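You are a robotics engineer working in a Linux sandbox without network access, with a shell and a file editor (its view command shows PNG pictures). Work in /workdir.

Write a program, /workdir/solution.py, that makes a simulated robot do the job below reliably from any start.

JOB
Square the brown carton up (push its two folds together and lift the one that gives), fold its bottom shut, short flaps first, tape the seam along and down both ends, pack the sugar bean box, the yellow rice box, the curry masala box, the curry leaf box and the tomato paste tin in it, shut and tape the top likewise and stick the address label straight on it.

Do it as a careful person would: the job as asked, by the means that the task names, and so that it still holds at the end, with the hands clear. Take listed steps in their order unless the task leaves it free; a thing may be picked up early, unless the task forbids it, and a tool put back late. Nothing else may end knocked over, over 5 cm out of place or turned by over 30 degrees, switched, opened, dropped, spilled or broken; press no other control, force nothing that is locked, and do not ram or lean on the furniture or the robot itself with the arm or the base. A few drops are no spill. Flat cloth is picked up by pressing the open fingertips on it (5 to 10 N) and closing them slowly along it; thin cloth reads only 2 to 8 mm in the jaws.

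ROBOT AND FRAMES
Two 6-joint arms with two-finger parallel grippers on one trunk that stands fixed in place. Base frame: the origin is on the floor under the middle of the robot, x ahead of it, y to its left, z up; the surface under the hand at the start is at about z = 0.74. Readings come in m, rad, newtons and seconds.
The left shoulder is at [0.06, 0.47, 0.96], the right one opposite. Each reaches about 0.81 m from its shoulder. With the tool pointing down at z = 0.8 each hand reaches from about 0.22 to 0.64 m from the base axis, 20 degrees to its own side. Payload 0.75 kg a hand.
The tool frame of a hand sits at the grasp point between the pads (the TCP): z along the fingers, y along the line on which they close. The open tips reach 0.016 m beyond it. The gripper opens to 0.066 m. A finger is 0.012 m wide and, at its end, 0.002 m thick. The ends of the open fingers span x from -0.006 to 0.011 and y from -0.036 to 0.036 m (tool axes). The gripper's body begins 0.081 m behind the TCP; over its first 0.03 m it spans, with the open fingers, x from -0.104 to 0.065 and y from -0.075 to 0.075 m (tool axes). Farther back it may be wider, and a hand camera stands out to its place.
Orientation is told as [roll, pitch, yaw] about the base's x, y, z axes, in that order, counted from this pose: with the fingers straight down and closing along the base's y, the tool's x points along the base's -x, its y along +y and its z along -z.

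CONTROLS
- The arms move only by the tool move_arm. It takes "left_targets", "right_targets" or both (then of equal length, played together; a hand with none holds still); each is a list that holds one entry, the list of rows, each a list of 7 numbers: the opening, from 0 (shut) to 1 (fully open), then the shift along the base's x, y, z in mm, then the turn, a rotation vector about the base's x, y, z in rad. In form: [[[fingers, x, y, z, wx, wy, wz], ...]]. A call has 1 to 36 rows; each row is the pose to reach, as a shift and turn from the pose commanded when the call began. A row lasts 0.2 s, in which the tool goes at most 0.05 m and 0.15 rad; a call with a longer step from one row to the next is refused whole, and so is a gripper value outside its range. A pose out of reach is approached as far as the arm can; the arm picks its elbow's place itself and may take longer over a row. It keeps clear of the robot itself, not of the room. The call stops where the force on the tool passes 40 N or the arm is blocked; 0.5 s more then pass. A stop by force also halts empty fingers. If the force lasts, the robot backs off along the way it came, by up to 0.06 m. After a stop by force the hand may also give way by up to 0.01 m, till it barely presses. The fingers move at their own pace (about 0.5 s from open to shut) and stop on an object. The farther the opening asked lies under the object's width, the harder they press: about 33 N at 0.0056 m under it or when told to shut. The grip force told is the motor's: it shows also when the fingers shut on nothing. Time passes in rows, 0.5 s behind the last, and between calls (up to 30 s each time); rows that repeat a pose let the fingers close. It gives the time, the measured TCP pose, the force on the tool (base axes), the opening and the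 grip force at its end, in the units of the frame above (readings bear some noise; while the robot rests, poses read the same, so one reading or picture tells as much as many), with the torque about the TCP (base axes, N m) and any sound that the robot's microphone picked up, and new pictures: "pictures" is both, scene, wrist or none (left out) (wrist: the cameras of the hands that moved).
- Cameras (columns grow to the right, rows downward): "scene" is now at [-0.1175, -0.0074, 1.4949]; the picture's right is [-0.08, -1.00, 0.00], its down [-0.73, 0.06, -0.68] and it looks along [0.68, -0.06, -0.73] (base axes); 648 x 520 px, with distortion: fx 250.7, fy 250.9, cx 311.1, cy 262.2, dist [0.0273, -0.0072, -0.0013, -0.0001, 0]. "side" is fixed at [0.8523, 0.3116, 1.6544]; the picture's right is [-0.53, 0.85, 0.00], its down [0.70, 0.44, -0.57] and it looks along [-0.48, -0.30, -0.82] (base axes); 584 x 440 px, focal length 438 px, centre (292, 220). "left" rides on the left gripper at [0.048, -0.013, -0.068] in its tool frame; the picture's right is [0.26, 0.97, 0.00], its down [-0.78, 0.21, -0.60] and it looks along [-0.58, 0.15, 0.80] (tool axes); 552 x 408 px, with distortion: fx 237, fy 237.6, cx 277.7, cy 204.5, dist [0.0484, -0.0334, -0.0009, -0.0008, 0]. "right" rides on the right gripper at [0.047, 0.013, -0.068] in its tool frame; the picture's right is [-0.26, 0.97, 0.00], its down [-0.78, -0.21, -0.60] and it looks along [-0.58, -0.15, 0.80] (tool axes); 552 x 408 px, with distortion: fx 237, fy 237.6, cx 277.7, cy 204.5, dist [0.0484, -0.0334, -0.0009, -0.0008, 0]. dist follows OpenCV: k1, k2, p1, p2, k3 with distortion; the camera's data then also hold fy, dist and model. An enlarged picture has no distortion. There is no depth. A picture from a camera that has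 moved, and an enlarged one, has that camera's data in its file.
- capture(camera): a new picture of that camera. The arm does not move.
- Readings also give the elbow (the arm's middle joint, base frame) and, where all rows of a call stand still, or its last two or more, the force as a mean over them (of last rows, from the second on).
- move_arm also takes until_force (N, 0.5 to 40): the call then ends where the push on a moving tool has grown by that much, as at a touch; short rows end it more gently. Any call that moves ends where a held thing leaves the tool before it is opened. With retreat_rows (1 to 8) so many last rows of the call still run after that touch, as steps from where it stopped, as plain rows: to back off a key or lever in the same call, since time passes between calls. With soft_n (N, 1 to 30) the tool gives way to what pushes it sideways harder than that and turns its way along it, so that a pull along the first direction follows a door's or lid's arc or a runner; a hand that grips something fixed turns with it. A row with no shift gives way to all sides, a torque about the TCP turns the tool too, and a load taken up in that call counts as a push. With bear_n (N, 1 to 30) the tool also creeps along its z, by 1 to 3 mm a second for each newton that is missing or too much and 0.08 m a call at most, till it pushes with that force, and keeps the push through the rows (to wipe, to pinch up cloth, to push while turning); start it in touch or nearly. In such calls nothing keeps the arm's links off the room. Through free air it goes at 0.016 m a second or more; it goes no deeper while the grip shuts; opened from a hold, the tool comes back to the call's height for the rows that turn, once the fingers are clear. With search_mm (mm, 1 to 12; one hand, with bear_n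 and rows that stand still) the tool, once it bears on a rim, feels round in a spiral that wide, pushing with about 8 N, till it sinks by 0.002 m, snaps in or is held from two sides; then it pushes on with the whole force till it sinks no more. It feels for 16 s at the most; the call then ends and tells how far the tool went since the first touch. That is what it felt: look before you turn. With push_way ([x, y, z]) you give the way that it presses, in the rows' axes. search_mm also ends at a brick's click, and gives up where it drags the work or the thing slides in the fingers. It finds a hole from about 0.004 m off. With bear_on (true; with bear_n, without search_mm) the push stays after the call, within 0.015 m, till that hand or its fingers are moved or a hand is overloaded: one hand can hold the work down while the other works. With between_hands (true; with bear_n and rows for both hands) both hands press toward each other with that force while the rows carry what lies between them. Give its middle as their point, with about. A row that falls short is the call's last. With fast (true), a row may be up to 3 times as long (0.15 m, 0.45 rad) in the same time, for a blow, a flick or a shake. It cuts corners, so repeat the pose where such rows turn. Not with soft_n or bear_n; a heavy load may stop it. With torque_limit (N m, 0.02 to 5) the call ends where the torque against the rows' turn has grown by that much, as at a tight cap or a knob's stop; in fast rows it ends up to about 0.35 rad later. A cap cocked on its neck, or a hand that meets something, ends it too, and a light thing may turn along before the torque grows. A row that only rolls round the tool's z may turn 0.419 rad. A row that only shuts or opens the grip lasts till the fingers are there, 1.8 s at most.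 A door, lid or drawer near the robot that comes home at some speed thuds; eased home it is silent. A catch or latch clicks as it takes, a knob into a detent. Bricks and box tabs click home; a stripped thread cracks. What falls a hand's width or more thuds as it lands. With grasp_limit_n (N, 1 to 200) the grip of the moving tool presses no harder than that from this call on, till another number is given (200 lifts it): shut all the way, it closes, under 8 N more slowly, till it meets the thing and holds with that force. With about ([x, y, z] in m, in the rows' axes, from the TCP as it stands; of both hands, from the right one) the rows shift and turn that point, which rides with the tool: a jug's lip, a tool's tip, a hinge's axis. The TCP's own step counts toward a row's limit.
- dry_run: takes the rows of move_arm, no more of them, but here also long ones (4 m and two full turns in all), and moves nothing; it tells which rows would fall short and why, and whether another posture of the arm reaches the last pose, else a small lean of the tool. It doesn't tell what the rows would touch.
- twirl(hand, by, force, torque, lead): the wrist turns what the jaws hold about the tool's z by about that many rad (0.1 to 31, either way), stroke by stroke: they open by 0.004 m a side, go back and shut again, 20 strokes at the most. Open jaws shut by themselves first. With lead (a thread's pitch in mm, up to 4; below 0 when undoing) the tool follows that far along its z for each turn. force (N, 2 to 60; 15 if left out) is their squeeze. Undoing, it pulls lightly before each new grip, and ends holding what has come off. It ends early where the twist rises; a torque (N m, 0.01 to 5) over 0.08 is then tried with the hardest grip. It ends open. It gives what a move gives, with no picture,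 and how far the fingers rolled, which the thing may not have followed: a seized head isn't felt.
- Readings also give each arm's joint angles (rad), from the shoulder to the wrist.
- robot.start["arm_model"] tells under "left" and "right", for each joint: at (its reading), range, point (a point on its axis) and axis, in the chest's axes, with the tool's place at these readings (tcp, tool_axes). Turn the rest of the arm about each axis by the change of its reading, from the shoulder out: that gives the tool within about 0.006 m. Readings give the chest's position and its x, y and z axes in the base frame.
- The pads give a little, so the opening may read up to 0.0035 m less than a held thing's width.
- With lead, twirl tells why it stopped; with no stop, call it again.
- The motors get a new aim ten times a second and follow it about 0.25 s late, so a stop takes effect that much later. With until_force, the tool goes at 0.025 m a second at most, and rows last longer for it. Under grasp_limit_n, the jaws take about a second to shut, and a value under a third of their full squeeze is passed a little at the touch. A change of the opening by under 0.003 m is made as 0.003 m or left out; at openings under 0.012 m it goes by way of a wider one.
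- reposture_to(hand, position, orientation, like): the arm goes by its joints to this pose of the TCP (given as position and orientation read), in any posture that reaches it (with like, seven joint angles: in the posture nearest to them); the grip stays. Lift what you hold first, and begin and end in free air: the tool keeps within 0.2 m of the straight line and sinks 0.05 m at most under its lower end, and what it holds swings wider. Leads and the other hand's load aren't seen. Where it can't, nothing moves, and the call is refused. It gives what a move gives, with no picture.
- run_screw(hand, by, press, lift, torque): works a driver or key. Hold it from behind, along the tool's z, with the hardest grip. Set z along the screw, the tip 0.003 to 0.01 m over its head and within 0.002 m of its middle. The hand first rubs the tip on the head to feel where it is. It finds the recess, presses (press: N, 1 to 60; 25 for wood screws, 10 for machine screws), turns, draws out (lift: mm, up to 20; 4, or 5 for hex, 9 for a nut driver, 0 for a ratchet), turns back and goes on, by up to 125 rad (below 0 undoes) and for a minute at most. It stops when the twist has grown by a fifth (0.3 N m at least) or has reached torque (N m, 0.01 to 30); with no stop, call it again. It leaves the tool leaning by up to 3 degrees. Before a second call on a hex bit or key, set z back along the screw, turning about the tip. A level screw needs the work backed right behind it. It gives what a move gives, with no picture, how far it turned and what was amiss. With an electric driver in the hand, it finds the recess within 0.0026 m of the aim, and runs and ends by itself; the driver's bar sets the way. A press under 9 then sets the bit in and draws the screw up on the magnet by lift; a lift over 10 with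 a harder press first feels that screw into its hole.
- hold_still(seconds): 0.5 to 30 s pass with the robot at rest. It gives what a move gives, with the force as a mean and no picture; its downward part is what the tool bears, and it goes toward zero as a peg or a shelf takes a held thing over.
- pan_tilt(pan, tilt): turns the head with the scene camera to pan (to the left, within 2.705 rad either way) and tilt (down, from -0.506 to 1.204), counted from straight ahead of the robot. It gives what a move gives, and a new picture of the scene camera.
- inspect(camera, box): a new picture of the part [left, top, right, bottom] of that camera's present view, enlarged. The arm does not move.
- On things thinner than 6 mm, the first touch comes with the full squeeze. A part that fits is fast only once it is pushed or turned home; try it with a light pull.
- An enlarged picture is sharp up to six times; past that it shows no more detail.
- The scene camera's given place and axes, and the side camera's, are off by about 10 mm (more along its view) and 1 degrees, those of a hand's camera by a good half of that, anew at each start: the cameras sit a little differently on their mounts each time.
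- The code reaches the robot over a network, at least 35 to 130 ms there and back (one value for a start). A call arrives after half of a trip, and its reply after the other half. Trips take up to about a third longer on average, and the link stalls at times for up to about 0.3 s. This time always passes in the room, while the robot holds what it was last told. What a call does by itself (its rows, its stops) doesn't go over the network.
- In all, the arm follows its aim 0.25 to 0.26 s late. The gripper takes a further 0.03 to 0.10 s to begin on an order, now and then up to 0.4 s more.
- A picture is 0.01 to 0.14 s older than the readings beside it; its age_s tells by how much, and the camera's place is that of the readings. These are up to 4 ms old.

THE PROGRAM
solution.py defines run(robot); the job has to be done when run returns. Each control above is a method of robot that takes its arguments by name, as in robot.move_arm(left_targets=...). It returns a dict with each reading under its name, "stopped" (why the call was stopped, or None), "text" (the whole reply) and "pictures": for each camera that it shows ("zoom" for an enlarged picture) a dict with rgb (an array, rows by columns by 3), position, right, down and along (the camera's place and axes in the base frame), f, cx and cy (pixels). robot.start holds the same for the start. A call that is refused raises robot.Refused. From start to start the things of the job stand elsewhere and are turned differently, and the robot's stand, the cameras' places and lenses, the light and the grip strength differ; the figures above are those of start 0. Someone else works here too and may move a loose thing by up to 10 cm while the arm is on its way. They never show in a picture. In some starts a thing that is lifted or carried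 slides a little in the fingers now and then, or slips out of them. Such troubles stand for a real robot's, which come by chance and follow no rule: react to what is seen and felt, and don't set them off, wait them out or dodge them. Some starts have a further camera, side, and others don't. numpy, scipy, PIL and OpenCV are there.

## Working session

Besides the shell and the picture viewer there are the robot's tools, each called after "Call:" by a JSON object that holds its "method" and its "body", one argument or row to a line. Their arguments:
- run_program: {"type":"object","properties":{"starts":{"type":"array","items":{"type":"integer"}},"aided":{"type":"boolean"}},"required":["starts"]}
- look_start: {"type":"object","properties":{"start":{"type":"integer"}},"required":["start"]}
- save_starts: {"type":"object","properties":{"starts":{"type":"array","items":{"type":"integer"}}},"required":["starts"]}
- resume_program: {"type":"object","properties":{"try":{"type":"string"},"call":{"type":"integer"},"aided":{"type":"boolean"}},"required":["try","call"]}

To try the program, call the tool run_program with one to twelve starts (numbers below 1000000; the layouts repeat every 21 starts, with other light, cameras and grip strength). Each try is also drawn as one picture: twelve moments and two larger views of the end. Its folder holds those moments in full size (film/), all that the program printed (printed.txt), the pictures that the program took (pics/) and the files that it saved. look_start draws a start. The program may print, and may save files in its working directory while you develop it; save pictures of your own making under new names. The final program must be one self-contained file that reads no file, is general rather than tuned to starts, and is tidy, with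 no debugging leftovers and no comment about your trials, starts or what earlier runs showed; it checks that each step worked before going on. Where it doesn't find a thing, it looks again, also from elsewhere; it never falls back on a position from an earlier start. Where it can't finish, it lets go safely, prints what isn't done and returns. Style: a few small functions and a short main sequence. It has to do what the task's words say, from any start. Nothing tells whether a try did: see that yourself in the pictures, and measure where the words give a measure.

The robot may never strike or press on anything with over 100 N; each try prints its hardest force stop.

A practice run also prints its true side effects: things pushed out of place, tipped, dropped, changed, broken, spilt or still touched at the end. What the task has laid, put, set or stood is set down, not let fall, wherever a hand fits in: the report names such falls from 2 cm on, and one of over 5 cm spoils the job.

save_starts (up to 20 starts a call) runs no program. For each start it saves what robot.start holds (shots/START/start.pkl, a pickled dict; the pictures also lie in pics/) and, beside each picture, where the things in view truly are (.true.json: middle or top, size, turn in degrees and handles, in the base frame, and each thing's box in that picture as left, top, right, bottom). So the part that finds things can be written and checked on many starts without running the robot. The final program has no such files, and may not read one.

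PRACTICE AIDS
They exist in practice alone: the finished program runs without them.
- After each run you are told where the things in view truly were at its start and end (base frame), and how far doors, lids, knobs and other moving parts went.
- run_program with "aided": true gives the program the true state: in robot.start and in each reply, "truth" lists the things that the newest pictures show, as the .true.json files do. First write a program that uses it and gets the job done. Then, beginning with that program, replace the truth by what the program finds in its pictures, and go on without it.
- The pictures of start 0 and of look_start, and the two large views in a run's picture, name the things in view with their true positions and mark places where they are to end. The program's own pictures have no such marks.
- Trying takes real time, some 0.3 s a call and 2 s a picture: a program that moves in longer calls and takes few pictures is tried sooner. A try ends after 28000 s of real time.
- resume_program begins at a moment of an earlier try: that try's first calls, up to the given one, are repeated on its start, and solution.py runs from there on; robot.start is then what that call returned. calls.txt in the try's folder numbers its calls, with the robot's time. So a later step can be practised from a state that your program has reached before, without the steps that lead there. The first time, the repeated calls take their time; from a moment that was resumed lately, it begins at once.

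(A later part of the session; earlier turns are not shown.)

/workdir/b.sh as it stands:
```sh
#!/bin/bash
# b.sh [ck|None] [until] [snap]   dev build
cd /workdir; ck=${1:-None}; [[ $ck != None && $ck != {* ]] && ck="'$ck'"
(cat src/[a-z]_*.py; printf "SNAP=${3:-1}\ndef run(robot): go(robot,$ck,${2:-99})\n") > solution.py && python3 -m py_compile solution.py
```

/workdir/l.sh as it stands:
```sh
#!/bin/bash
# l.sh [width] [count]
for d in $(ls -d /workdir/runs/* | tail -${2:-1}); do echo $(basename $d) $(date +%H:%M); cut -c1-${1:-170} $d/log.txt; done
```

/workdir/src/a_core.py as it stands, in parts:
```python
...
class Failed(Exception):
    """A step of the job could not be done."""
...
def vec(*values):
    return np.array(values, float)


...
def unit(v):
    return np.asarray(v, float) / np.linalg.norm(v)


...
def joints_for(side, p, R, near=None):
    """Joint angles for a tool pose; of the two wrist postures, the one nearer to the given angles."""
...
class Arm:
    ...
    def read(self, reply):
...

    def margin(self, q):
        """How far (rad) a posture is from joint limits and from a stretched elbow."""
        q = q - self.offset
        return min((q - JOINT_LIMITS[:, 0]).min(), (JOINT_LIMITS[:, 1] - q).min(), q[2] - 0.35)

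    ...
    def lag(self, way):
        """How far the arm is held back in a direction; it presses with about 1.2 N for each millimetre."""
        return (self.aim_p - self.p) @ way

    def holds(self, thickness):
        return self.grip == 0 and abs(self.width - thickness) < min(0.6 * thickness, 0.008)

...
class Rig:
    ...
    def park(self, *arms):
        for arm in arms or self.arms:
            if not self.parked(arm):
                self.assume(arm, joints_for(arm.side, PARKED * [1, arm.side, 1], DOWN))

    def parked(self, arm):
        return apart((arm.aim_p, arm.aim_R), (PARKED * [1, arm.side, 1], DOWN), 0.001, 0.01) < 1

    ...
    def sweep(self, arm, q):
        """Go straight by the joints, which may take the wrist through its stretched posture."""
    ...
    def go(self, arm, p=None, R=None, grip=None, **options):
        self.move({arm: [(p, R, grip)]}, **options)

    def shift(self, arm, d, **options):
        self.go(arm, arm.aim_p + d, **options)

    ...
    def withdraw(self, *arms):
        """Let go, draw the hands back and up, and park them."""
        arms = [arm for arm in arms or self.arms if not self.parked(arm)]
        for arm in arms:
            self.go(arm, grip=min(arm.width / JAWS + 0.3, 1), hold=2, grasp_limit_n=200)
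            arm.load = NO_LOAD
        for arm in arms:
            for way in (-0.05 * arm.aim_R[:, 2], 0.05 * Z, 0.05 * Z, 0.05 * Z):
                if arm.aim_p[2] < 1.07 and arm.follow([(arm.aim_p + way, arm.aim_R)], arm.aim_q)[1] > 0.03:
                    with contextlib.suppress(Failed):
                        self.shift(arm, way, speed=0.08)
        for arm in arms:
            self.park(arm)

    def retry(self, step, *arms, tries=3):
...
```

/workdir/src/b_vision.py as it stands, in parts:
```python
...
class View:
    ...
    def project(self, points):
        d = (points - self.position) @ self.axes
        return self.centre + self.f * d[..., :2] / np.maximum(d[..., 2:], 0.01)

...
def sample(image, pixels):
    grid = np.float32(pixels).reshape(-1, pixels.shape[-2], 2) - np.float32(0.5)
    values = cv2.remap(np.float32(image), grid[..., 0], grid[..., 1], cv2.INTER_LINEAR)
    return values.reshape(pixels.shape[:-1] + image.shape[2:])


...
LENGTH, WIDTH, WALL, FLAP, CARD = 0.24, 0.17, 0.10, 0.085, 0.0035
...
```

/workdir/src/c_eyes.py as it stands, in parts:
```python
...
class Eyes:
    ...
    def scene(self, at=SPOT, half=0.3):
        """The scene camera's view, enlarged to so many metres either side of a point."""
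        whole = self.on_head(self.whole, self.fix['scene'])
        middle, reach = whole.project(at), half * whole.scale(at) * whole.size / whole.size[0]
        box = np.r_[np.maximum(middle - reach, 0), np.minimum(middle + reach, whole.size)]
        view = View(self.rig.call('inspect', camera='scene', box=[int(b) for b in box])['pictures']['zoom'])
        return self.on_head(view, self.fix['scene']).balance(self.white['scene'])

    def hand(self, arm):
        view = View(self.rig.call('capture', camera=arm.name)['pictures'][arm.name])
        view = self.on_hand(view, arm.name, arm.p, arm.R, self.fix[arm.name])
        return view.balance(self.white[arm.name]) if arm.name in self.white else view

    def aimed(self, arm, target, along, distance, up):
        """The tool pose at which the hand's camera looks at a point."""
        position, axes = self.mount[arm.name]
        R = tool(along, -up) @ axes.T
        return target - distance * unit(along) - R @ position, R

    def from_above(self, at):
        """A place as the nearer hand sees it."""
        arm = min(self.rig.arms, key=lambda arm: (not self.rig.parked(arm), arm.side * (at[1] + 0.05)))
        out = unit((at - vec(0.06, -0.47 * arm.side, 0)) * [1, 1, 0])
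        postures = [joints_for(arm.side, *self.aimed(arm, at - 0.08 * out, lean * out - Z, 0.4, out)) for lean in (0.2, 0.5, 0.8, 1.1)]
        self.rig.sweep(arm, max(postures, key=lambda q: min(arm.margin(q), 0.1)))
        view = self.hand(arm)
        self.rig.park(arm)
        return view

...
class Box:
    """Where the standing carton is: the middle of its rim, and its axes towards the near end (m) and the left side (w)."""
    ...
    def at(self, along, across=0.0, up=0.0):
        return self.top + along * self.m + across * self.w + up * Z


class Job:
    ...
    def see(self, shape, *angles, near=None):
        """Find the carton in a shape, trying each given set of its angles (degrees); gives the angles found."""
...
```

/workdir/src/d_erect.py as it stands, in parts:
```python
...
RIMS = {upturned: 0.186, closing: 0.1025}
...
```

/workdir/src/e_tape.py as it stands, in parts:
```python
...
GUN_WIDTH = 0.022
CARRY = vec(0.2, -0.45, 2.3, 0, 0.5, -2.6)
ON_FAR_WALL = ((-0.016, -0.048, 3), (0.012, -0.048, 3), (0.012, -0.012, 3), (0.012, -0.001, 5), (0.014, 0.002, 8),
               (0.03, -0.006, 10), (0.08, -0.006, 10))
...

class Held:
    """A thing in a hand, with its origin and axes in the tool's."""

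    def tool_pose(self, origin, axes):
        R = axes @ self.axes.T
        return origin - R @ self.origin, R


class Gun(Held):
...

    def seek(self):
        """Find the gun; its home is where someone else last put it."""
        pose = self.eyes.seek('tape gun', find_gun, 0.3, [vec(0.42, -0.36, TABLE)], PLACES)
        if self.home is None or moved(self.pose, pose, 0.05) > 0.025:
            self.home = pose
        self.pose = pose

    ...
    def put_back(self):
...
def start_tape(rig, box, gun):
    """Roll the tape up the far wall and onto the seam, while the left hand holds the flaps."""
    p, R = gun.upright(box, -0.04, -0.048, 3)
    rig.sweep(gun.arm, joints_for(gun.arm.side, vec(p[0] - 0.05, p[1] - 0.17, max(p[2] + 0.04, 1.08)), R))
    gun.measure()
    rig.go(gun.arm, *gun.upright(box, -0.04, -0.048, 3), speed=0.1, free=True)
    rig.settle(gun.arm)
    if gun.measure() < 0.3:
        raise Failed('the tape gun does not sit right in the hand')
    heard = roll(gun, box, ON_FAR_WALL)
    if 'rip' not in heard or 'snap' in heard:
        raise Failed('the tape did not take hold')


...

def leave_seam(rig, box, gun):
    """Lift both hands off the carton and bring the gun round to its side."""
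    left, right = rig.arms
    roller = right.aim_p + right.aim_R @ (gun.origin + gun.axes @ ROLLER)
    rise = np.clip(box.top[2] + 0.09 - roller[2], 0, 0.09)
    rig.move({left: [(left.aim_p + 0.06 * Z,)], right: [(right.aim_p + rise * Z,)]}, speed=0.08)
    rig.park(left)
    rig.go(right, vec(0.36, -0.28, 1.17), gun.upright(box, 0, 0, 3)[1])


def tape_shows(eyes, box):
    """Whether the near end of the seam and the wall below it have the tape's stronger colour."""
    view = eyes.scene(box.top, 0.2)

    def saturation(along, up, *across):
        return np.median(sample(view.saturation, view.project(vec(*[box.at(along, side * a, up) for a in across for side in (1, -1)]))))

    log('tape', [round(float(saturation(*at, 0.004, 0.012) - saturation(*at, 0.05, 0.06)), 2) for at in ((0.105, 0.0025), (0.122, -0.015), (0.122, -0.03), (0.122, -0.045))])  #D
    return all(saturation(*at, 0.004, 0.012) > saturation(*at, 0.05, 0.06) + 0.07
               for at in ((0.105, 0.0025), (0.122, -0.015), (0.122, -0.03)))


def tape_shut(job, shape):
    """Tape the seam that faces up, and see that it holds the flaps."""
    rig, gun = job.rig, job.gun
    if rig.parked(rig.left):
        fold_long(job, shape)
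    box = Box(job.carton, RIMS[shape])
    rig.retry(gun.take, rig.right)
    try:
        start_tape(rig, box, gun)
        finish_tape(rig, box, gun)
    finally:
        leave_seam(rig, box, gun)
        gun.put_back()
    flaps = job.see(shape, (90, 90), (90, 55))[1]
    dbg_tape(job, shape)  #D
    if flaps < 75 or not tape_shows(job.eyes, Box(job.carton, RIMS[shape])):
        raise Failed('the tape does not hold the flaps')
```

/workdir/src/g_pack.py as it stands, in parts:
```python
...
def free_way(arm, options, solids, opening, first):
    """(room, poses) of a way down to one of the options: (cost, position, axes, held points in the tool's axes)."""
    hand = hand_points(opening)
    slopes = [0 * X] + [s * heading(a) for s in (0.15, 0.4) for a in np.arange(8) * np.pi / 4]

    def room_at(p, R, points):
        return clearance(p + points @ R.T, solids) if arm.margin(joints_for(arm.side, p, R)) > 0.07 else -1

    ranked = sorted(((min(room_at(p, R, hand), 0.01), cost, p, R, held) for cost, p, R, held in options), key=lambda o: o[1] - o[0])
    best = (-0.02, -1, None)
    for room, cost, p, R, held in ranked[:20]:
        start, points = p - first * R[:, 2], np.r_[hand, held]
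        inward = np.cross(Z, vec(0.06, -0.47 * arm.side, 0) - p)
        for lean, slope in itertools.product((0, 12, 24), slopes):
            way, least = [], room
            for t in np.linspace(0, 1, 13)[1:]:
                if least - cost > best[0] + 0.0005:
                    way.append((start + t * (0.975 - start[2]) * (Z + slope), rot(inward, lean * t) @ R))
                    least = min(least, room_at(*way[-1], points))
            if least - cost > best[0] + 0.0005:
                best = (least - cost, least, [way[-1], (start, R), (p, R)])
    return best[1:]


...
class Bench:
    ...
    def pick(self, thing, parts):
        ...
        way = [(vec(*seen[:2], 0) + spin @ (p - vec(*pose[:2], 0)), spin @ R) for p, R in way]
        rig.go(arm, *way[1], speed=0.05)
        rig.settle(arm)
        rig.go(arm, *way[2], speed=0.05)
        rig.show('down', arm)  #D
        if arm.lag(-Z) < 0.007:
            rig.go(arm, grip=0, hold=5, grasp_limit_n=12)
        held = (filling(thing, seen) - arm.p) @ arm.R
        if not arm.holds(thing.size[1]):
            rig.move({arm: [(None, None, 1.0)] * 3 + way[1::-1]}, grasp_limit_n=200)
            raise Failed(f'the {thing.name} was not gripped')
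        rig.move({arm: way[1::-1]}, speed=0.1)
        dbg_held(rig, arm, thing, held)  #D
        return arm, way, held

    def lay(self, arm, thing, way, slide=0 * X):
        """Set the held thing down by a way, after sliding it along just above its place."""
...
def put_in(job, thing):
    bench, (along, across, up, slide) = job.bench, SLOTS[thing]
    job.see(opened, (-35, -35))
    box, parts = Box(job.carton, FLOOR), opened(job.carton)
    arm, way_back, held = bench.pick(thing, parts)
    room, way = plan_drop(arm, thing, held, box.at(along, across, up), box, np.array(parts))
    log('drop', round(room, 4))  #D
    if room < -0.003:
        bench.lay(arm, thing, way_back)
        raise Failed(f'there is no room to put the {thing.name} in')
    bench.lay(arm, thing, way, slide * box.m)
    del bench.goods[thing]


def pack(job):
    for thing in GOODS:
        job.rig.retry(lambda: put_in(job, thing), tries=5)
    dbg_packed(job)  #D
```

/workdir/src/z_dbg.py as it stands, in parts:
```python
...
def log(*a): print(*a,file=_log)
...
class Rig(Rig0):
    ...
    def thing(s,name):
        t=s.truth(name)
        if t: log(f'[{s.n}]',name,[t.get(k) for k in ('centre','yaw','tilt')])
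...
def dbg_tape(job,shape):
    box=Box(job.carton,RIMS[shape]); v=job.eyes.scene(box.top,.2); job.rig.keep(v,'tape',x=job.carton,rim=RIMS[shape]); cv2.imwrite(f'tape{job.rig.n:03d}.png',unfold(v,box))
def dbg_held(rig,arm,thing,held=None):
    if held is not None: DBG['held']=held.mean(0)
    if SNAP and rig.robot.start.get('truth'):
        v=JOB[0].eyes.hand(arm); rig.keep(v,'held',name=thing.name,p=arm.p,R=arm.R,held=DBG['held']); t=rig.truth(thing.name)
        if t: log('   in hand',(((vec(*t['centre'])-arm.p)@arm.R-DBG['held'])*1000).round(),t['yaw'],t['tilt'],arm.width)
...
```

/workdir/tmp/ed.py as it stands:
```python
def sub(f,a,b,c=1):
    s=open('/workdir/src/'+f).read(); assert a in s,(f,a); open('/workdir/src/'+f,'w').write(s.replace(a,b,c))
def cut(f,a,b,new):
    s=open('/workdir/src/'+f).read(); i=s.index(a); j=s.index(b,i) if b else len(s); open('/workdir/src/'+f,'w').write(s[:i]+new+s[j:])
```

```bash
cd /workdir && python3 - <<'E'
exec(open('/workdir/tmp/ed.py').read())
cut('c_eyes.py','    def from_above','    def seek','''    def glance(self, arm, at, distance, *ways):
        """A place as a hand sees it, looking along the way that suits its arm best."""
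        postures = [joints_for(arm.side, *self.aimed(arm, at, way, distance, arm.outward(at))) for way in ways]
        self.rig.sweep(arm, max(postures, key=lambda q: min(arm.margin(q), 0.1)))
        view = self.hand(arm)
        self.rig.park(arm)
        return view

    def from_above(self, at):
        """A place as the nearer free hand sees it."""
        arm = min(self.rig.arms, key=lambda arm: (not self.rig.parked(arm), arm.side * (at[1] + 0.05)))
        out = arm.outward(at)
        return self.glance(arm, at - 0.08 * out, 0.4, *(lean * out - Z for lean in (0.2, 0.5, 0.8, 1.1)))

''')
sub('a_core.py','''    def margin(self, q):''','''    def outward(self, at):
        """The level direction from the shoulder to a point."""
        return unit((at - vec(0.06, -0.47 * self.side, 0)) * [1, 1, 0])

    def margin(self, q):''')
sub('g_pack.py','''        inward = np.cross(Z, vec(0.06, -0.47 * arm.side, 0) - p)
''','''        inward = np.cross(arm.outward(p), Z)
''')
cut('e_tape.py','def tape_shows','def tape_shut','''def tape_shows(view, box, end):
    """Whether the wall at one end of the seam (1 near, -1 far) has the tape's stronger colour well down."""
    def saturation(down, *across):
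        points = [box.at(end * (LENGTH + CARD) / 2, side * a, -down) for a in across for side in (1, -1)]
        return np.median(sample(view.saturation, view.project(vec(*points))))

    log('tape', end, [round(float(saturation(d, 0.004, 0.012) - saturation(d, 0.05, 0.06)), 2) for d in (0.005, 0.015, 0.025, 0.035, 0.045, 0.055, 0.065)]); dbg_wall(view, box, end)  #D
    return all(saturation(down, 0.004, 0.012) > saturation(down, 0.05, 0.06) + 0.06 for down in (0.015, 0.03))


def check_tape(job, shape):
    if job.see(shape, (90, 90), (90, 55))[1] < 75:
        raise Failed('the tape does not hold the flaps')
    box = Box(job.carton, RIMS[shape])
    dbg_tape(job, shape)  #D
    far = job.eyes.glance(job.rig.right, box.at(-LENGTH / 2, 0, -0.025), 0.2, 0.6 * box.m + 0.3 * box.w - 0.8 * Z)
    if not tape_shows(job.eyes.scene(box.top, 0.2), box, 1) & tape_shows(far, box, -1):
        raise Failed('the tape does not run down both ends')


''')
cut('e_tape.py','    flaps = job.see(shape, (90, 90), (90, 55))[1]',None,'''    check_tape(job, shape)
''')
sub('e_tape.py','''"""Tape the seam that faces up, and see that it holds the flaps."""''','''"""Tape the seam that faces up."""''')
cut('e_tape.py','ON_FAR_WALL =','class Held','''ON_FAR_WALL = ((-0.016, -0.043, 3), (0.014, -0.043, 3), (0.014, -0.012, 3), (0.012, -0.001, 5), (0.014, 0.002, 8),
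               (0.03, -0.006, 10), (0.08, -0.006, 10))
ON_SEAM = ((0.16, -0.006, 15), (0.23, -0.006, 25))
ROUND_EDGE = ((0.255, -0.004, 25), (0.27, -0.004, 30), (0.274, -0.008, 45), (0.266, -0.016, 58), (0.248, -0.016, 58))
ON_NEAR_WALL = ((0.229, -0.018, 58), (0.229, -0.035, 58), (0.229, -0.058, 57))
CUTTING = ((0.23, -0.058, 50), (0.231, -0.058, 44), (0.234, -0.058, 38), (0.238, -0.058, 32), (0.29, -0.045, 35), (0.31, 0.03, 50))


''')
sub('e_tape.py','-0.04, -0.048, 3','-0.04, -0.043, 3',2)
sub('z_dbg.py','def dbg_held','''def dbg_wall(v,box,end):
    A,B=np.meshgrid(np.arange(-.09,.09,.001),np.arange(.02,-.11,-.001)); P=box.top-end*A[...,None]*box.w+np.minimum(B,0)[...,None]*Z+end*(.122-np.maximum(B,0))[...,None]*box.m
    im=sample(v.rgb,v.project(P)); im=np.clip(im*130/np.median(im[30:100]),0,255).astype(np.uint8)[...,::-1].copy(); im[20::10,:6]=255; im[20,::3]=(0,255,0); cv2.imwrite(f'wall{CUR[0].n:03d}{"nf"[end<0]}.png',im)
def dbg_held''')
E
./b.sh 070_start1/ck429 9 0
```

```text
(no output)
```

Call:
{"method": "resume_program", "body": {
  "try": "070_start1",
  "call": 429
}}

```text
start 1: the program ran to its end; ended at 855 s after 64 calls; force stops 0; side effects: none; picture: runs/073_start1/film.png
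truly, at the start (base frame, m): brown carton middle [0.426, 0.125, 0.742], turned -90.0 degrees; sugar bean box middle [0.341, 0.315, 0.761], turned 0.0 degrees; brown carton inside top [0.381, 0.125, 0.828], turned -90.0 degrees; yellow rice box middle [0.427, 0.456, 0.761], turned -118.0 degrees; curry masala box middle [0.52, 0.301, 0.755], turned -105.0 degrees; curry leaf box middle [0.601, 0.196, 0.754], turned -74.0 degrees; tomato paste tin middle [0.321, -0.235, 0.759], turned -90.0 degrees; address label middle [0.641, 0.35, 0.815], turned -90.0 degrees; brown carton back bottom flap middle [0.332, -0.045, 0.752], turned to 0.0 degrees (shut 90.0, open 0.0); brown carton right bottom flap middle [0.336, -0.08, 0.745], turned to -0.0 degrees (shut 90.0, open 0.0); brown carton left bottom flap middle [0.336, 0.16, 0.749], turned to 0.0 degrees (shut 90.0, open 0.0); brown carton left wall middle [0.426, 0.16, 0.749], turned to 2.0 degrees (shut 90.0, open 0.0); brown carton back wall middle [0.426, -0.045, 0.752], turned to 178.0 degrees (shut 90.0, open 0.0); brown carton right wall middle [0.426, -0.08, 0.745], turned to 2.0 degrees (shut 90.0, open 0.0); brown carton front bottom flap middle [0.332, 0.125, 0.742], turned to 0.0 degrees (shut 90.0, open 0.0); brown carton left top flap middle [0.516, 0.16, 0.749], turned to 0.0 degrees (shut 90.0, open 0.0)
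truly, at the end (base frame, m): brown carton middle [0.36, -0.11, 0.792], turned 159.0 degrees; curry leaf box middle [0.397, -0.003, 0.799], turned 69.0 degrees; address label middle [0.641, 0.35, 0.815], turned -90.0 degrees; red tape gun middle [0.471, -0.279, 0.769], turned 9.0 degrees; brown carton front top flap middle [0.375, -0.07, 0.843], turned to 90.1 degrees (shut 90.0, open 0.0); brown carton left top flap middle [0.461, -0.058, 0.836], turned to 94.3 degrees (shut 90.0, open 0.0); label feeder middle [0.667, 0.35, 0.777], turned -90.0 degrees
truly, parts that move: brown carton back bottom flap turns from 90 (shut) to 0 (open) degrees: 0 at the start, 0 to 0 on the way, 0 at the end; brown carton right bottom flap turns from 90 (shut) to 0 (open) degrees: -0 at the start, -0 to 89.7 on the way, 89.7 at the end; brown carton left bottom flap turns from 90 (shut) to 0 (open) degrees: 0 at the start, 0 to 89.7 on the way, 89.7 at the end; brown carton left wall turns from 90 (shut) to 0 (open) degrees: 2 at the start, 2 to 87.8 on the way, 87.8 at the end; brown carton back wall turns from 90 (shut) to 0 (open) degrees: 178 at the start, 92.2 to 178 on the way, 92.2 at the end; brown carton right wall turns from 90 (shut) to 0 (open) degrees: 2 at the start, 2 to 87.8 on the way, 87.8 at the end; brown carton front bottom flap turns from 90 (shut) to 0 (open) degrees: 0 at the start, 0 to 0 on the way, 0 at the end; brown carton left top flap turns from 90 (shut) to 0 (open) degrees: 0 at the start, 0 to 94.3 on the way, 94.3 at the end
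```

```bash
cd /workdir && ./l.sh 150 | tail -36; cat > walls.py <<'E'
import cv2,glob,sys,numpy as np
rows=[]
for d in sorted(glob.glob(f'/workdir/runs/{sys.argv[1]}*')):
    ims=[cv2.imread(f) for f in sorted(glob.glob(d+'/wall*.png'))]
    if not ims: continue
    r=np.hstack(ims+[ims[0]*0]*8)[:,:180*int(sys.argv[2]) if len(sys.argv)>2 else 720].copy(); cv2.putText(r,d.split('start')[-1],(8,14),0,.5,(255,0,0),2); rows.append(r)
while len(rows)%2: rows.append(rows[0]*0)
cv2.imwrite('/workdir/tmp/m.png',np.vstack([np.hstack(rows[i:i+2]) for i in range(0,len(rows),2)]))
E
python3 walls.py 073
```

```text
073_start1 07:16
gun at hand [ 0.383  -0.3106  0.1264] [ 0.3828 -0.3101  0.1219] 1.0
[439] pinch r p[ 0.426 -0.304  0.766] dp[3 2 3] dR[ 0.  -0.7  0.3] f[0 0 0] w0.0218 q[ 0.6  0.5  2.4 -2.5  0.6 -0.2]
gun [0.5 0.4 2. ] [-0.1 -3.3 -0.1] 0.37
gun [ 0.8 -0.2 -1.2] [0.1 0.7 0. ] 0.8
  446 (-0.016, -0.043, 3) [ 2. -1. -3.] [-8. 11. -3.] 
  447 (0.014, -0.043, 3) [-17.  -4.   0.] [-12.  10.  -3.] r
  448 (0.014, -0.012, 3) [-16.  -1.   1.] [-4. -0. -8.] 
  449 (0.012, -0.001, 5) [-10.   2.   2.] [-9.  9. -1.] 
  450 (0.014, 0.002, 8) [-11.  -1.   1.] [-9.  9. -1.] 
  451 (0.03, -0.006, 10) [-23.  -2.   9.] [-10.   8.   1.] r
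  452 (0.08, -0.006, 10) [-4.  6. 13.] [-4.  7.  3.] r
  456 (0.16, -0.006, 15) [-4.  7. 12.] [-2.  4. -0.] rr
  457 (0.23, -0.006, 25) [-6.  7. 12.] [-2. -6.  1.] rr
  460 (0.255, -0.004, 25) [1. 5. 2.] [-1. -6. -4.] 
  461 (0.27, -0.004, 30) [ 2.  2. -1.] [-3. -6. -5.] 
  462 (0.274, -0.008, 45) [ 1.  2. -1.] [-5. -7. -5.] 
  463 (0.266, -0.016, 58) [ 2.  2. -0.] [-4. -5. -3.] 
  464 (0.248, -0.016, 58) [ 8.  0. -3.] [ 9.  8. -6.] 
  465 (0.229, -0.018, 58) [16.  2. -6.] [10.  7. -7.] r
  466 (0.229, -0.035, 58) [16.  3. -6.] [ 7.  0. -2.] r
[467]  text: ['heard: snap, rip']
  467 (0.229, -0.058, 57) [16.  2. -5.] [ 6. -0. -1.] r
  468 (0.23, -0.058, 50) [14.  2. -5.] [ 9.  7. -7.] 
[469]  text: ['heard: snap']
  469 (0.231, -0.058, 44) [14.  4.  1.] [ 9.  7. -3.] 
  470 (0.234, -0.058, 38) [16.  5.  2.] [ 9.  6. -2.] 
  471 (0.238, -0.058, 32) [17.  6.  5.] [ 8.  7. -2.] 
  472 (0.29, -0.045, 35) [ 1.  2. -0.] [-3. -6. -4.] 
  473 (0.31, 0.03, 50) [ 2.  3. -1.] [-6. -7. -5.] 
[483] down r p[ 0.422 -0.305  0.765] dp[1 2 2] dR[ 0.1 -0.4  0.2] f[ 4  1 -5] w0.0218 q[ 0.6  0.5  2.5 -2.7  0.8 -0.1]
see closing [ 0.3839 -0.0285] [158.8  88.3  87.7] 0.94 
tape 1 [0.29, 0.27, 0.25, 0.22, 0.17, 0.16, 0.14]
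tape -1 [0.24, 0.26, 0.25, 0.25, 0.18, 0.24, 0.26]
checkpoint 493 taping the top 855 cpu 2
DONE
```

View /workdir/tmp/m.png

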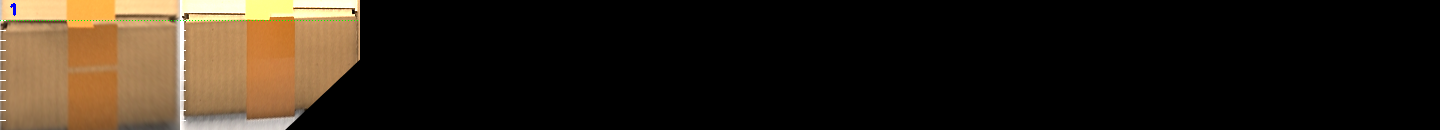

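```bash
cd /workdir && python3 - <<'E'
exec(open('/workdir/tmp/ed.py').read())
cut('e_tape.py','ON_FAR_WALL =','ON_SEAM','''ON_FAR_WALL = ((-0.016, -0.046, 3), (0.014, -0.046, 3), (0.014, -0.012, 3), (0.011, 0.001, 5), (0.013, 0.007, 8),
               (0.03, -0.003, 10), (0.08, -0.006, 10))
''')
sub('e_tape.py','-0.04, -0.043, 3','-0.04, -0.046, 3',2)
sub('e_tape.py','''        leave_seam(rig, box, gun)
        gun.put_back()
''','''        with contextlib.suppress(Failed):
            leave_seam(rig, box, gun)
        if rig.right.holds(GUN_WIDTH):
            gun.put_back()
''')
cut('g_pack.py','    if room < -0.003:','def pack','''    try:
        if room < -0.003:
            raise Failed(f'there is no room to put the {thing.name} in')
        bench.lay(arm, thing, way, slide * box.m)
    except Failed:
        if arm.holds(thing.size[1]):
            job.rig.shift(arm, max(way_back[0][0][2] - arm.p[2], 0) * Z, speed=0.08)
            bench.lay(arm, thing, way_back)
        raise
    del bench.goods[thing]


''')
sub('g_pack.py','''        if not arm.holds(thing.size[1]):
            raise Failed(f'the {thing.name} slipped')
        rig.go(arm, grip=min(''','''        if not arm.holds(thing.size[1]) or arm.lag(-Z) > 0.02:
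            raise Failed(f'the {thing.name} did not get to its place')
        rig.go(arm, grip=min(''')
E
./b.sh None 99 0; cat > sum.sh <<'E'
#!/bin/bash
# sum.sh run : short summary of the logs
for d in $(ls -d /workdir/runs/$1_* | sort -V); do echo "== $(basename $d)"; grep -E "TROUBLE|FAILED|STOP|DONE|Traceback|Error|label at|^tape|REFUSED|thud${2:+|$2}" $d/log.txt $d/printed.txt -h | cut -c1-170; done
E
chmod +x sum.sh
```

```text
(no output)
```

Call:
{"method": "run_program", "body": {
  "starts": [0,3,4,7,8,9,10,11,12,13,14,16],
  "aided": true
}}

```text
start 0: the program ran to its end; ended at 1007 s after 592 calls; force stops 1, the hardest at 54 N; side effects: none; picture: runs/074_start0/film.png
truly, at the start (base frame, m): brown carton middle [0.35, -0.03, 0.742], turned -81.0 degrees; sugar bean box middle [0.329, 0.158, 0.761], turned 20.0 degrees; brown carton inside top [0.306, -0.037, 0.828], turned -81.0 degrees; yellow rice box middle [0.282, 0.334, 0.761], turned -127.0 degrees; curry masala box middle [0.521, 0.071, 0.755], turned 15.0 degrees; curry leaf box middle [0.45, 0.199, 0.754], turned -3.0 degrees; tomato paste tin middle [0.252, -0.398, 0.759], turned -117.0 degrees; address label middle [0.581, 0.265, 0.815], turned -123.0 degrees; brown carton left wall middle [0.344, 0.005, 0.749], turned to 2.0 degrees (shut 90.0, open 0.0); brown carton front bottom flap middle [0.257, -0.045, 0.742], turned to 0.0 degrees (shut 90.0, open 0.0); brown carton left bottom flap middle [0.255, -0.01, 0.749], turned to 0.0 degrees (shut 90.0, open 0.0); brown carton back wall middle [0.378, -0.197, 0.752], turned to 178.0 degrees (shut 90.0, open 0.0); brown carton left top flap middle [0.433, 0.02, 0.749], turned to 0.0 degrees (shut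 90.0, open 0.0); brown carton front top flap middle [0.442, -0.014, 0.742], turned to 0.0 degrees (shut 90.0, open 0.0); brown carton back bottom flap middle [0.285, -0.213, 0.752], turned to 0.0 degrees (shut 90.0, open 0.0); brown carton back top flap middle [0.47, -0.182, 0.752], turned to 0.0 degrees (shut 90.0, open 0.0)
truly, at the end (base frame, m): brown carton middle [0.349, -0.114, 0.792], turned 159.0 degrees; sugar bean box middle [0.315, -0.008, 0.768], turned -109.0 degrees; brown carton inside top [0.381, -0.034, 0.748], turned 159.0 degrees; yellow rice box middle [0.381, -0.037, 0.764], turned -110.0 degrees; curry masala box middle [0.308, -0.009, 0.804], turned 70.0 degrees; curry leaf box middle [0.381, -0.008, 0.799], turned 69.0 degrees; tomato paste tin middle [0.354, -0.077, 0.804], turned -48.0 degrees; address label middle [0.388, 0.008, 0.845], turned -111.0 degrees; red tape gun middle [0.437, -0.388, 0.769], turned 17.0 degrees; brown carton front top flap middle [0.365, -0.074, 0.843], turned to 90.2 degrees (shut 90.0, open 0.0); label feeder middle [0.603, 0.251, 0.777], turned -123.0 degrees; brown carton left top flap middle [0.451, -0.062, 0.838], turned to 91.9 degrees (shut 90.0, open 0.0)
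truly, parts that move: brown carton left wall turns from 90 (shut) to 0 (open) degrees: 2 at the start, 2 to 135 on the way, 87.8 at the end; brown carton front bottom flap turns from 90 (shut) to 0 (open) degrees: 0 at the start, -1.5 to 90.3 on the way, 90 at the end; brown carton left bottom flap turns from 90 (shut) to 0 (open) degrees: 0 at the start, -2.9 to 143.8 on the way, 89.7 at the end; brown carton back wall turns from 90 (shut) to 0 (open) degrees: 178 at the start, 45 to 178 on the way, 92.2 at the end; brown carton left top flap turns from 90 (shut) to 0 (open) degrees: 0 at the start, 0 to 152.3 on the way, 91.9 at the end; brown carton front top flap turns from 90 (shut) to 0 (open) degrees: 0 at the start, -63.2 to 90.3 on the way, 90.2 at the end; brown carton back bottom flap turns from 90 (shut) to 0 (open) degrees: 0 at the start, -1.5 to 90.3 on the way, 90 at the end; brown carton back top flap turns from 90 (shut) to 0 (open) degrees: 0 at the start, -63.1 to 90.3 on the way, 90.3 at the end

start 3: the program ran to its end; ended at 1110 s after 593 calls; force stops 0; side effects: none; picture: runs/074_start3/film.png
truly, at the start (base frame, m): brown carton middle [0.309, 0.06, 0.742], turned -85.0 degrees; sugar bean box middle [0.284, 0.253, 0.761], turned 0.0 degrees; brown carton inside top [0.264, 0.055, 0.828], turned -85.0 degrees; yellow rice box middle [0.277, 0.369, 0.761], turned 44.0 degrees; curry masala box middle [0.401, 0.408, 0.755], turned 135.0 degrees; curry leaf box middle [0.447, 0.259, 0.754], turned 104.0 degrees; tomato paste tin middle [0.264, -0.303, 0.759], turned -68.0 degrees; address label middle [0.615, 0.319, 0.815], turned -59.0 degrees; brown carton front top flap middle [0.402, 0.068, 0.742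], turned to 0.0 degrees (shut 90.0, open 0.0); brown carton left wall middle [0.305, 0.094, 0.749], turned to 2.0 degrees (shut 90.0, open 0.0); brown carton left top flap middle [0.395, 0.103, 0.749], turned to 0.0 degrees (shut 90.0, open 0.0); brown carton back wall middle [0.324, -0.11, 0.752], turned to 178.0 degrees (shut 90.0, open 0.0); brown carton back top flap middle [0.418, -0.101, 0.752], turned to 0.0 degrees (shut 90.0, open 0.0); brown carton front bottom flap middle [0.215, 0.051, 0.742], turned to 0.0 degrees (shut 90.0, open 0.0); brown carton left bottom flap middle [0.216, 0.086, 0.749], turned to 0.0 degrees (shut 90.0, open 0.0); brown carton back bottom flap middle [0.231, -0.118, 0.752], turned to 0.0 degrees (shut 90.0, open 0.0)
truly, at the end (base frame, m): brown carton middle [0.357, -0.115, 0.792], turned 158.0 degrees; sugar bean box middle [0.313, -0.01, 0.768], turned 70.0 degrees; brown carton inside top [0.389, -0.034, 0.748], turned 158.0 degrees; yellow rice box middle [0.386, -0.037, 0.764], turned 67.0 degrees; curry masala box middle [0.313, -0.011, 0.804], turned 70.0 degrees; curry leaf box middle [0.392, -0.004, 0.799], turned -112.0 degrees; tomato paste tin middle [0.361, -0.079, 0.804], turned 1.0 degrees; address label middle [0.615, 0.319, 0.815], turned -59.0 degrees; red tape gun middle [0.502, -0.321, 0.769], turned 11.0 degrees; brown carton front top flap middle [0.373, -0.075, 0.843], turned to 90.1 degrees (shut 90.0, open 0.0); label feeder middle [0.637, 0.332, 0.777], turned -59.0 degrees; brown carton left top flap middle [0.459, -0.064, 0.838], turned to 91.1 degrees (shut 90.0, open 0.0)
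truly, parts that move: brown carton front top flap turns from 90 (shut) to 0 (open) degrees: 0 at the start, -62.7 to 90.3 on the way, 90.1 at the end; brown carton left wall turns from 90 (shut) to 0 (open) degrees: 2 at the start, 2 to 135 on the way, 88.2 at the end; brown carton left top flap turns from 90 (shut) to 0 (open) degrees: 0 at the start, 0 to 149.8 on the way, 91.1 at the end; brown carton back wall turns from 90 (shut) to 0 (open) degrees: 178 at the start, 45 to 178 on the way, 91.8 at the end; brown carton back top flap turns from 90 (shut) to 0 (open) degrees: 0 at the start, -60.2 to 90.3 on the way, 90.3 at the end; brown carton front bottom flap turns from 90 (shut) to 0 (open) degrees: 0 at the start, -1 to 90 on the way, 90 at the end; brown carton left bottom flap turns from 90 (shut) to 0 (open) degrees: 0 at the start, -1.1 to 153.2 on the way, 89.7 at the end; brown carton back bottom flap turns from 90 (shut) to 0 (open) degrees: 0 at the start, -1.5 to 90.3 on the way, 90 at the end
FAILED taping the top the tape tore

start 4: the program ran to its end; ended at 171 s after 142 calls; force stops 1, the hardest at 51 N; side effects: pk carton back is still touched; pk carton is still touched; picture: runs/074_start4/film.png
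truly, at the start (base frame, m): sugar bean box middle [0.268, 0.277, 0.761], turned 145.0 degrees; brown carton inside top [0.298, -0.04, 0.828], turned -70.0 degrees; yellow rice box middle [0.376, 0.425, 0.761], turned -30.0 degrees; curry masala box middle [0.588, 0.07, 0.755], turned 70.0 degrees; curry leaf box middle [0.427, 0.285, 0.754], turned -133.0 degrees; tomato paste tin middle [0.271, -0.335, 0.759], turned -90.0 degrees; address label middle [0.56, 0.312, 0.815], turned -76.0 degrees; label feeder middle [0.586, 0.318, 0.777], turned -76.0 degrees; brown carton left bottom flap middle [0.243, -0.022, 0.749], turned to 0.0 degrees (shut 90.0, open 0.0); brown carton front bottom flap middle [0.251, -0.056, 0.742], turned to 0.0 degrees (shut 90.0, open 0.0); brown carton left wall middle [0.328, 0.008, 0.749], turned to 2.0 degrees (shut 90.0, open 0.0); brown carton back bottom flap middle [0.308, -0.216, 0.752], turned to 0.0 degrees (shut 90.0, open 0.0); brown carton back wall middle [0.397, -0.185, 0.752], turned to 178.0 degrees (shut 90.0, open 0.0); brown carton left top flap middle [0.412, 0.039, 0.749], turned to 0.0 degrees (shut 90.0, open 0.0); brown carton front top flap middle [0.428, 0.007, 0.742], turned to 0.0 degrees (shut 90.0, open 0.0); brown carton back top flap middle [0.485, -0.153, 0.752], turned to 0.0 degrees (shut 90.0, open 0.0)
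truly, at the end (base frame, m): brown carton middle [0.341, -0.009, 0.746], turned -70.0 degrees; sugar bean box middle [0.268, 0.277, 0.761], turned 145.0 degrees; brown carton inside top [0.3, -0.027, 0.833], turned -70.0 degrees; yellow rice box middle [0.376, 0.425, 0.761], turned -30.0 degrees; curry masala box middle [0.588, 0.07, 0.755], turned 70.0 degrees; curry leaf box middle [0.427, 0.285, 0.754], turned -133.0 degrees; tomato paste tin middle [0.27, -0.335, 0.759], turned -90.0 degrees; address label middle [0.56, 0.312, 0.815], turned -76.0 degrees; brown carton back wall middle [0.4, -0.168, 0.75], turned to 178.0 degrees (shut 90.0, open 0.0); brown carton left wall middle [0.329, 0.024, 0.754], turned to 2.0 degrees (shut 90.0, open 0.0); brown carton left bottom flap middle [0.244, -0.007, 0.754], turned to 0.0 degrees (shut 90.0, open 0.0); brown carton back bottom flap middle [0.312, -0.201, 0.75], turned to -0.0 degrees (shut 90.0, open 0.0); brown carton back top flap middle [0.488, -0.136, 0.75], turned to 0.0 degrees (shut 90.0, open 0.0); brown carton front bottom flap middle [0.253, -0.041, 0.746], turned to -0.0 degrees (shut 90.0, open 0.0); brown carton left top flap middle [0.413, 0.055, 0.754], turned to 0.0 degrees (shut 90.0, open 0.0); red tape gun middle [0.371, -0.442, 0.769], turned 5.0 degrees
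truly, parts that move: brown carton left bottom flap turns from 90 (shut) to 0 (open) degrees: 0 at the start, 0 to 0 on the way, 0 at the end; brown carton front bottom flap turns from 90 (shut) to 0 (open) degrees: 0 at the start, 0 to 0 on the way, -0 at the end; brown carton left wall turns from 90 (shut) to 0 (open) degrees: 2 at the start, 2 to 2 on the way, 2 at the end; brown carton back bottom flap turns from 90 (shut) to 0 (open) degrees: 0 at the start, 0 to 0 on the way, -0 at the end; brown carton back wall turns from 90 (shut) to 0 (open) degrees: 178 at the start, 178 to 178 on the way, 178 at the end; brown carton left top flap turns from 90 (shut) to 0 (open) degrees: 0 at the start, 0 to 0 on the way, 0 at the end; brown carton front top flap turns from 90 (shut) to 0 (open) degrees: 0 at the start, 0 to 0 on the way, -0 at the end; brown carton back top flap turns from 90 (shut) to 0 (open) degrees: 0 at the start, 0 to 0 on the way, 0 at the end
FAILED squaring the carton up stopped in row 1 (left hand): the force on the tool passed its limit at 51 N (the readings are from after the stop); the commanded pose is now the measured one

start 7: the program ran to its end; ended at 274 s after 228 calls; force stops 2, the hardest at 57 N; side effects: none; picture: runs/074_start7/film.png
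truly, at the start (base frame, m): brown carton middle [0.361, 0.025, 0.742], turned -100.0 degrees; sugar bean box middle [0.283, 0.276, 0.761], turned 15.0 degrees; brown carton inside top [0.317, 0.033, 0.828], turned -100.0 degrees; yellow rice box middle [0.401, 0.445, 0.761], turned -36.0 degrees; curry masala box middle [0.582, 0.083, 0.755], turned 99.0 degrees; curry leaf box middle [0.467, 0.272, 0.754], turned -73.0 degrees; tomato paste tin middle [0.269, -0.307, 0.759], turned -114.0 degrees; address label middle [0.589, 0.342, 0.815], turned -94.0 degrees; brown carton left wall middle [0.368, 0.06, 0.749], turned to 2.0 degrees (shut 90.0, open 0.0); brown carton front bottom flap middle [0.269, 0.042, 0.742], turned to 0.0 degrees (shut 90.0, open 0.0); brown carton left bottom flap middle [0.279, 0.076, 0.749], turned to 0.0 degrees (shut 90.0, open 0.0); brown carton left top flap middle [0.456, 0.044, 0.749], turned to 0.0 degrees (shut 90.0, open 0.0); brown carton front top flap middle [0.454, 0.008, 0.742], turned to 0.0 degrees (shut 90.0, open 0.0); brown carton back wall middle [0.331, -0.142, 0.752], turned to 178.0 degrees (shut 90.0, open 0.0); brown carton back bottom flap middle [0.239, -0.125, 0.752], turned to 0.0 degrees (shut 90.0, open 0.0); brown carton back top flap middle [0.423, -0.159, 0.752], turned to 0.0 degrees (shut 90.0, open 0.0)
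truly, at the end (base frame, m): brown carton middle [0.352, 0.038, 0.742], turned -100.0 degrees; sugar bean box middle [0.283, 0.276, 0.761], turned 15.0 degrees; brown carton inside top [0.308, 0.046, 0.828], turned -100.0 degrees; yellow rice box middle [0.401, 0.445, 0.761], turned -36.0 degrees; curry masala box middle [0.582, 0.083, 0.755], turned 99.0 degrees; curry leaf box middle [0.467, 0.272, 0.754], turned -73.0 degrees; tomato paste tin middle [0.259, -0.33, 0.759], turned -108.0 degrees; address label middle [0.589, 0.342, 0.815], turned -94.0 degrees; brown carton left wall middle [0.358, 0.073, 0.749], turned to 2.0 degrees (shut 90.0, open 0.0); brown carton left bottom flap middle [0.27, 0.088, 0.749], turned to -1.0 degrees (shut 90.0, open 0.0); brown carton right bottom flap middle [0.228, -0.148, 0.745], turned to -0.0 degrees (shut 90.0, open 0.0); brown carton back wall middle [0.323, -0.129, 0.752], turned to 178.0 degrees (shut 90.0, open 0.0); brown carton left top flap middle [0.447, 0.057, 0.749], turned to -0.0 degrees (shut 90.0, open 0.0); brown carton right top flap middle [0.406, -0.179, 0.745], turned to 0.0 degrees (shut 90.0, open 0.0); brown carton back bottom flap middle [0.231, -0.113, 0.751], turned to 0.4 degrees (shut 90.0, open 0.0); brown carton front bottom flap middle [0.26, 0.054, 0.743], turned to 1.0 degrees (shut 90.0, open 0.0)
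truly, parts that move: brown carton left wall turns from 90 (shut) to 0 (open) degrees: 2 at the start, 2 to 6.3 on the way, 2 at the end; brown carton front bottom flap turns from 90 (shut) to 0 (open) degrees: 0 at the start, 0 to 4.4 on the way, 1 at the end; brown carton left bottom flap turns from 90 (shut) to 0 (open) degrees: 0 at the start, -3.6 to 0 on the way, -1 at the end; brown carton left top flap turns from 90 (shut) to 0 (open) degrees: 0 at the start, 0 to 0 on the way, -0 at the end; brown carton front top flap turns from 90 (shut) to 0 (open) degrees: 0 at the start, 0 to 0 on the way, 0 at the end; brown carton back wall turns from 90 (shut) to 0 (open) degrees: 178 at the start, 173.7 to 178 on the way, 178 at the end; brown carton back bottom flap turns from 90 (shut) to 0 (open) degrees: 0 at the start, 0 to 6.2 on the way, 0.4 at the end; brown carton back top flap turns from 90 (shut) to 0 (open) degrees: 0 at the start, 0 to 0 on the way, -0 at the end
FAILED squaring the carton up stopped in row 3 (right hand): the force on the tool passed its limit at 57 N (the readings are from after the stop); the commanded pose is now the measured one

start 8: the program ran to its end; ended at 907 s after 477 calls; force stops 0; side effects: none; picture: runs/074_start8/film.png
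truly, at the start (base frame, m): brown carton middle [0.389, 0.07, 0.742], turned -80.0 degrees; sugar bean box middle [0.267, 0.268, 0.761], turned 173.0 degrees; brown carton inside top [0.345, 0.062, 0.828], turned -80.0 degrees; yellow rice box middle [0.32, 0.43, 0.761], turned 132.0 degrees; curry masala box middle [0.472, 0.276, 0.755], turned 118.0 degrees; curry leaf box middle [0.504, 0.394, 0.754], turned 63.0 degrees; tomato paste tin middle [0.271, -0.285, 0.759], turned -90.0 degrees; address label middle [0.591, 0.3, 0.815], turned -90.0 degrees; brown carton front bottom flap middle [0.296, 0.053, 0.742], turned to 0.0 degrees (shut 90.0, open 0.0); brown carton back bottom flap middle [0.326, -0.114, 0.752], turned to 0.0 degrees (shut 90.0, open 0.0); brown carton left bottom flap middle [0.294, 0.088, 0.749], turned to 0.0 degrees (shut 90.0, open 0.0); brown carton back wall middle [0.419, -0.097, 0.752], turned to 178.0 degrees (shut 90.0, open 0.0); brown carton left wall middle [0.382, 0.104, 0.749], turned to 2.0 degrees (shut 90.0, open 0.0); brown carton front top flap middle [0.481, 0.086, 0.742], turned to 0.0 degrees (shut 90.0, open 0.0); brown carton left top flap middle [0.471, 0.12, 0.749], turned to 0.0 degrees (shut 90.0, open 0.0); brown carton back top flap middle [0.511, -0.081, 0.752], turned to 0.0 degrees (shut 90.0, open 0.0)
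truly, at the end (base frame, m): brown carton middle [0.357, -0.109, 0.792], turned 158.0 degrees; sugar bean box middle [0.319, 0.003, 0.768], turned 73.0 degrees; brown carton inside top [0.39, -0.028, 0.748], turned 158.0 degrees; yellow rice box middle [0.389, -0.028, 0.764], turned 68.0 degrees; curry masala box middle [0.315, -0.003, 0.804], turned -110.0 degrees; curry leaf box middle [0.39, -0.001, 0.799], turned -113.0 degrees; tomato paste tin middle [0.363, -0.068, 0.804], turned -22.0 degrees; address label middle [0.399, 0.011, 0.845], turned -112.0 degrees; red tape gun middle [0.428, -0.331, 0.769], turned 8.0 degrees; brown carton front top flap middle [0.373, -0.069, 0.843], turned to 90.2 degrees (shut 90.0, open 0.0); label feeder middle [0.617, 0.3, 0.777], turned -90.0 degrees; brown carton left top flap middle [0.459, -0.059, 0.839], turned to 90.0 degrees (shut 90.0, open 0.0)
truly, parts that move: brown carton front bottom flap turns from 90 (shut) to 0 (open) degrees: 0 at the start, -1.5 to 90 on the way, 90 at the end; brown carton back bottom flap turns from 90 (shut) to 0 (open) degrees: 0 at the start, -1.5 to 90.3 on the way, 90 at the end; brown carton left bottom flap turns from 90 (shut) to 0 (open) degrees: 0 at the start, -2.7 to 144.9 on the way, 89.7 at the end; brown carton back wall turns from 90 (shut) to 0 (open) degrees: 178 at the start, 45 to 178 on the way, 92.1 at the end; brown carton left wall turns from 90 (shut) to 0 (open) degrees: 2 at the start, 2 to 135 on the way, 87.9 at the end; brown carton front top flap turns from 90 (shut) to 0 (open) degrees: 0 at the start, -63.5 to 90.3 on the way, 90.2 at the end; brown carton left top flap turns from 90 (shut) to 0 (open) degrees: 0 at the start, 0 to 147.6 on the way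, 90 at the end; brown carton back top flap turns from 90 (shut) to 0 (open) degrees: 0 at the start, -63.5 to 90.3 on the way, 90.3 at the end

start 9: the program ran to its end; ended at 786 s after 479 calls; force stops 3, the hardest at 47 N; side effects: none; picture: runs/074_start9/film.png
truly, at the start (base frame, m): sugar bean box middle [0.403, 0.212, 0.761], turned 164.0 degrees; brown carton inside top [0.455, 0.022, 0.828], turned -96.0 degrees; yellow rice box middle [0.307, 0.378, 0.761], turned 59.0 degrees; curry masala box middle [0.444, 0.353, 0.755], turned -50.0 degrees; curry leaf box middle [0.578, 0.324, 0.754], turned 99.0 degrees; tomato paste tin middle [0.314, -0.283, 0.759], turned -123.0 degrees; address label middle [0.688, 0.211, 0.815], turned -108.0 degrees; brown carton back bottom flap middle [0.387, -0.141, 0.752], turned to 0.0 degrees (shut 90.0, open 0.0); brown carton front bottom flap middle [0.406, 0.028, 0.742], turned to 0.0 degrees (shut 90.0, open 0.0); brown carton left bottom flap middle [0.414, 0.062, 0.749], turned to 0.0 degrees (shut 90.0, open 0.0); brown carton back wall middle [0.481, -0.151, 0.752], turned to 178.0 degrees (shut 90.0, open 0.0); brown carton left wall middle [0.503, 0.052, 0.749], turned to 2.0 degrees (shut 90.0, open 0.0); brown carton back top flap middle [0.574, -0.162, 0.752], turned to 0.0 degrees (shut 90.0, open 0.0); red tape gun middle [0.425, -0.352, 0.769], turned 12.0 degrees; brown carton right top flap middle [0.566, -0.196, 0.745], turned to -0.0 degrees (shut 90.0, open 0.0); brown carton front top flap middle [0.593, 0.007, 0.742], turned to 0.0 degrees (shut 90.0, open 0.0)
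truly, at the end (base frame, m): brown carton middle [0.323, -0.123, 0.876], turned -22.0 degrees; sugar bean box middle [0.403, 0.214, 0.761], turned 166.0 degrees; brown carton inside top [0.355, -0.043, 0.921], turned -22.0 degrees; yellow rice box middle [0.307, 0.378, 0.761], turned 59.0 degrees; curry masala box middle [0.444, 0.353, 0.755], turned -50.0 degrees; curry leaf box middle [0.578, 0.324, 0.754], turned 99.0 degrees; tomato paste tin middle [0.314, -0.283, 0.759], turned -123.0 degrees; address label middle [0.688, 0.211, 0.815], turned -108.0 degrees; red tape gun middle [0.418, -0.409, 0.769], turned -18.0 degrees; brown carton front bottom flap middle [0.339, -0.083, 0.927], turned to 90.0 degrees (shut 90.0, open 0.0); brown carton right bottom flap middle [0.432, -0.072, 0.921], turned to 92.6 degrees (shut 90.0, open 0.0); brown carton right wall middle [0.471, -0.09, 0.876], turned to 87.7 degrees (shut 90.0, open 0.0); brown carton front top flap middle [0.323, -0.122, 0.783], turned to 1.6 degrees (shut 90.0, open 0.0); brown carton left bottom flap middle [0.285, -0.016, 0.923], turned to 90.5 degrees (shut 90.0, open 0.0); brown carton back wall middle [0.394, 0.035, 0.876], turned to 92.3 degrees (shut 90.0, open 0.0); brown carton back bottom flap middle [0.378, -0.005, 0.927], turned to 90.3 degrees (shut 90.0, open 0.0)
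truly, parts that move: brown carton back bottom flap turns from 90 (shut) to 0 (open) degrees: 0 at the start, 0 to 90.3 on the way, 90.3 at the end; brown carton front bottom flap turns from 90 (shut) to 0 (open) degrees: 0 at the start, 0 to 90.2 on the way, 90 at the end; brown carton left bottom flap turns from 90 (shut) to 0 (open) degrees: 0 at the start, -2.9 to 143.1 on the way, 90.5 at the end; brown carton back wall turns from 90 (shut) to 0 (open) degrees: 178 at the start, 45 to 178 on the way, 92.3 at the end; brown carton left wall turns from 90 (shut) to 0 (open) degrees: 2 at the start, 2 to 135 on the way, 87.7 at the end; brown carton back top flap turns from 90 (shut) to 0 (open) degrees: 0 at the start, -5.5 to 1 on the way, -4.4 at the end; brown carton right top flap turns from 90 (shut) to 0 (open) degrees: -0 at the start, -0 to -0 on the way, -0 at the end; brown carton front top flap turns from 90 (shut) to 0 (open) degrees: 0 at the start, -0.8 to 4.2 on the way, 1.6 at the end
FAILED shutting and taping the bottom the tape does not run down both ends

start 10: the program ran to its end; ended at 255 s after 206 calls; force stops 4, the hardest at 54 N; side effects: pk carton right is still touched; pk carton left is still touched; picture: runs/074_start10/film.png
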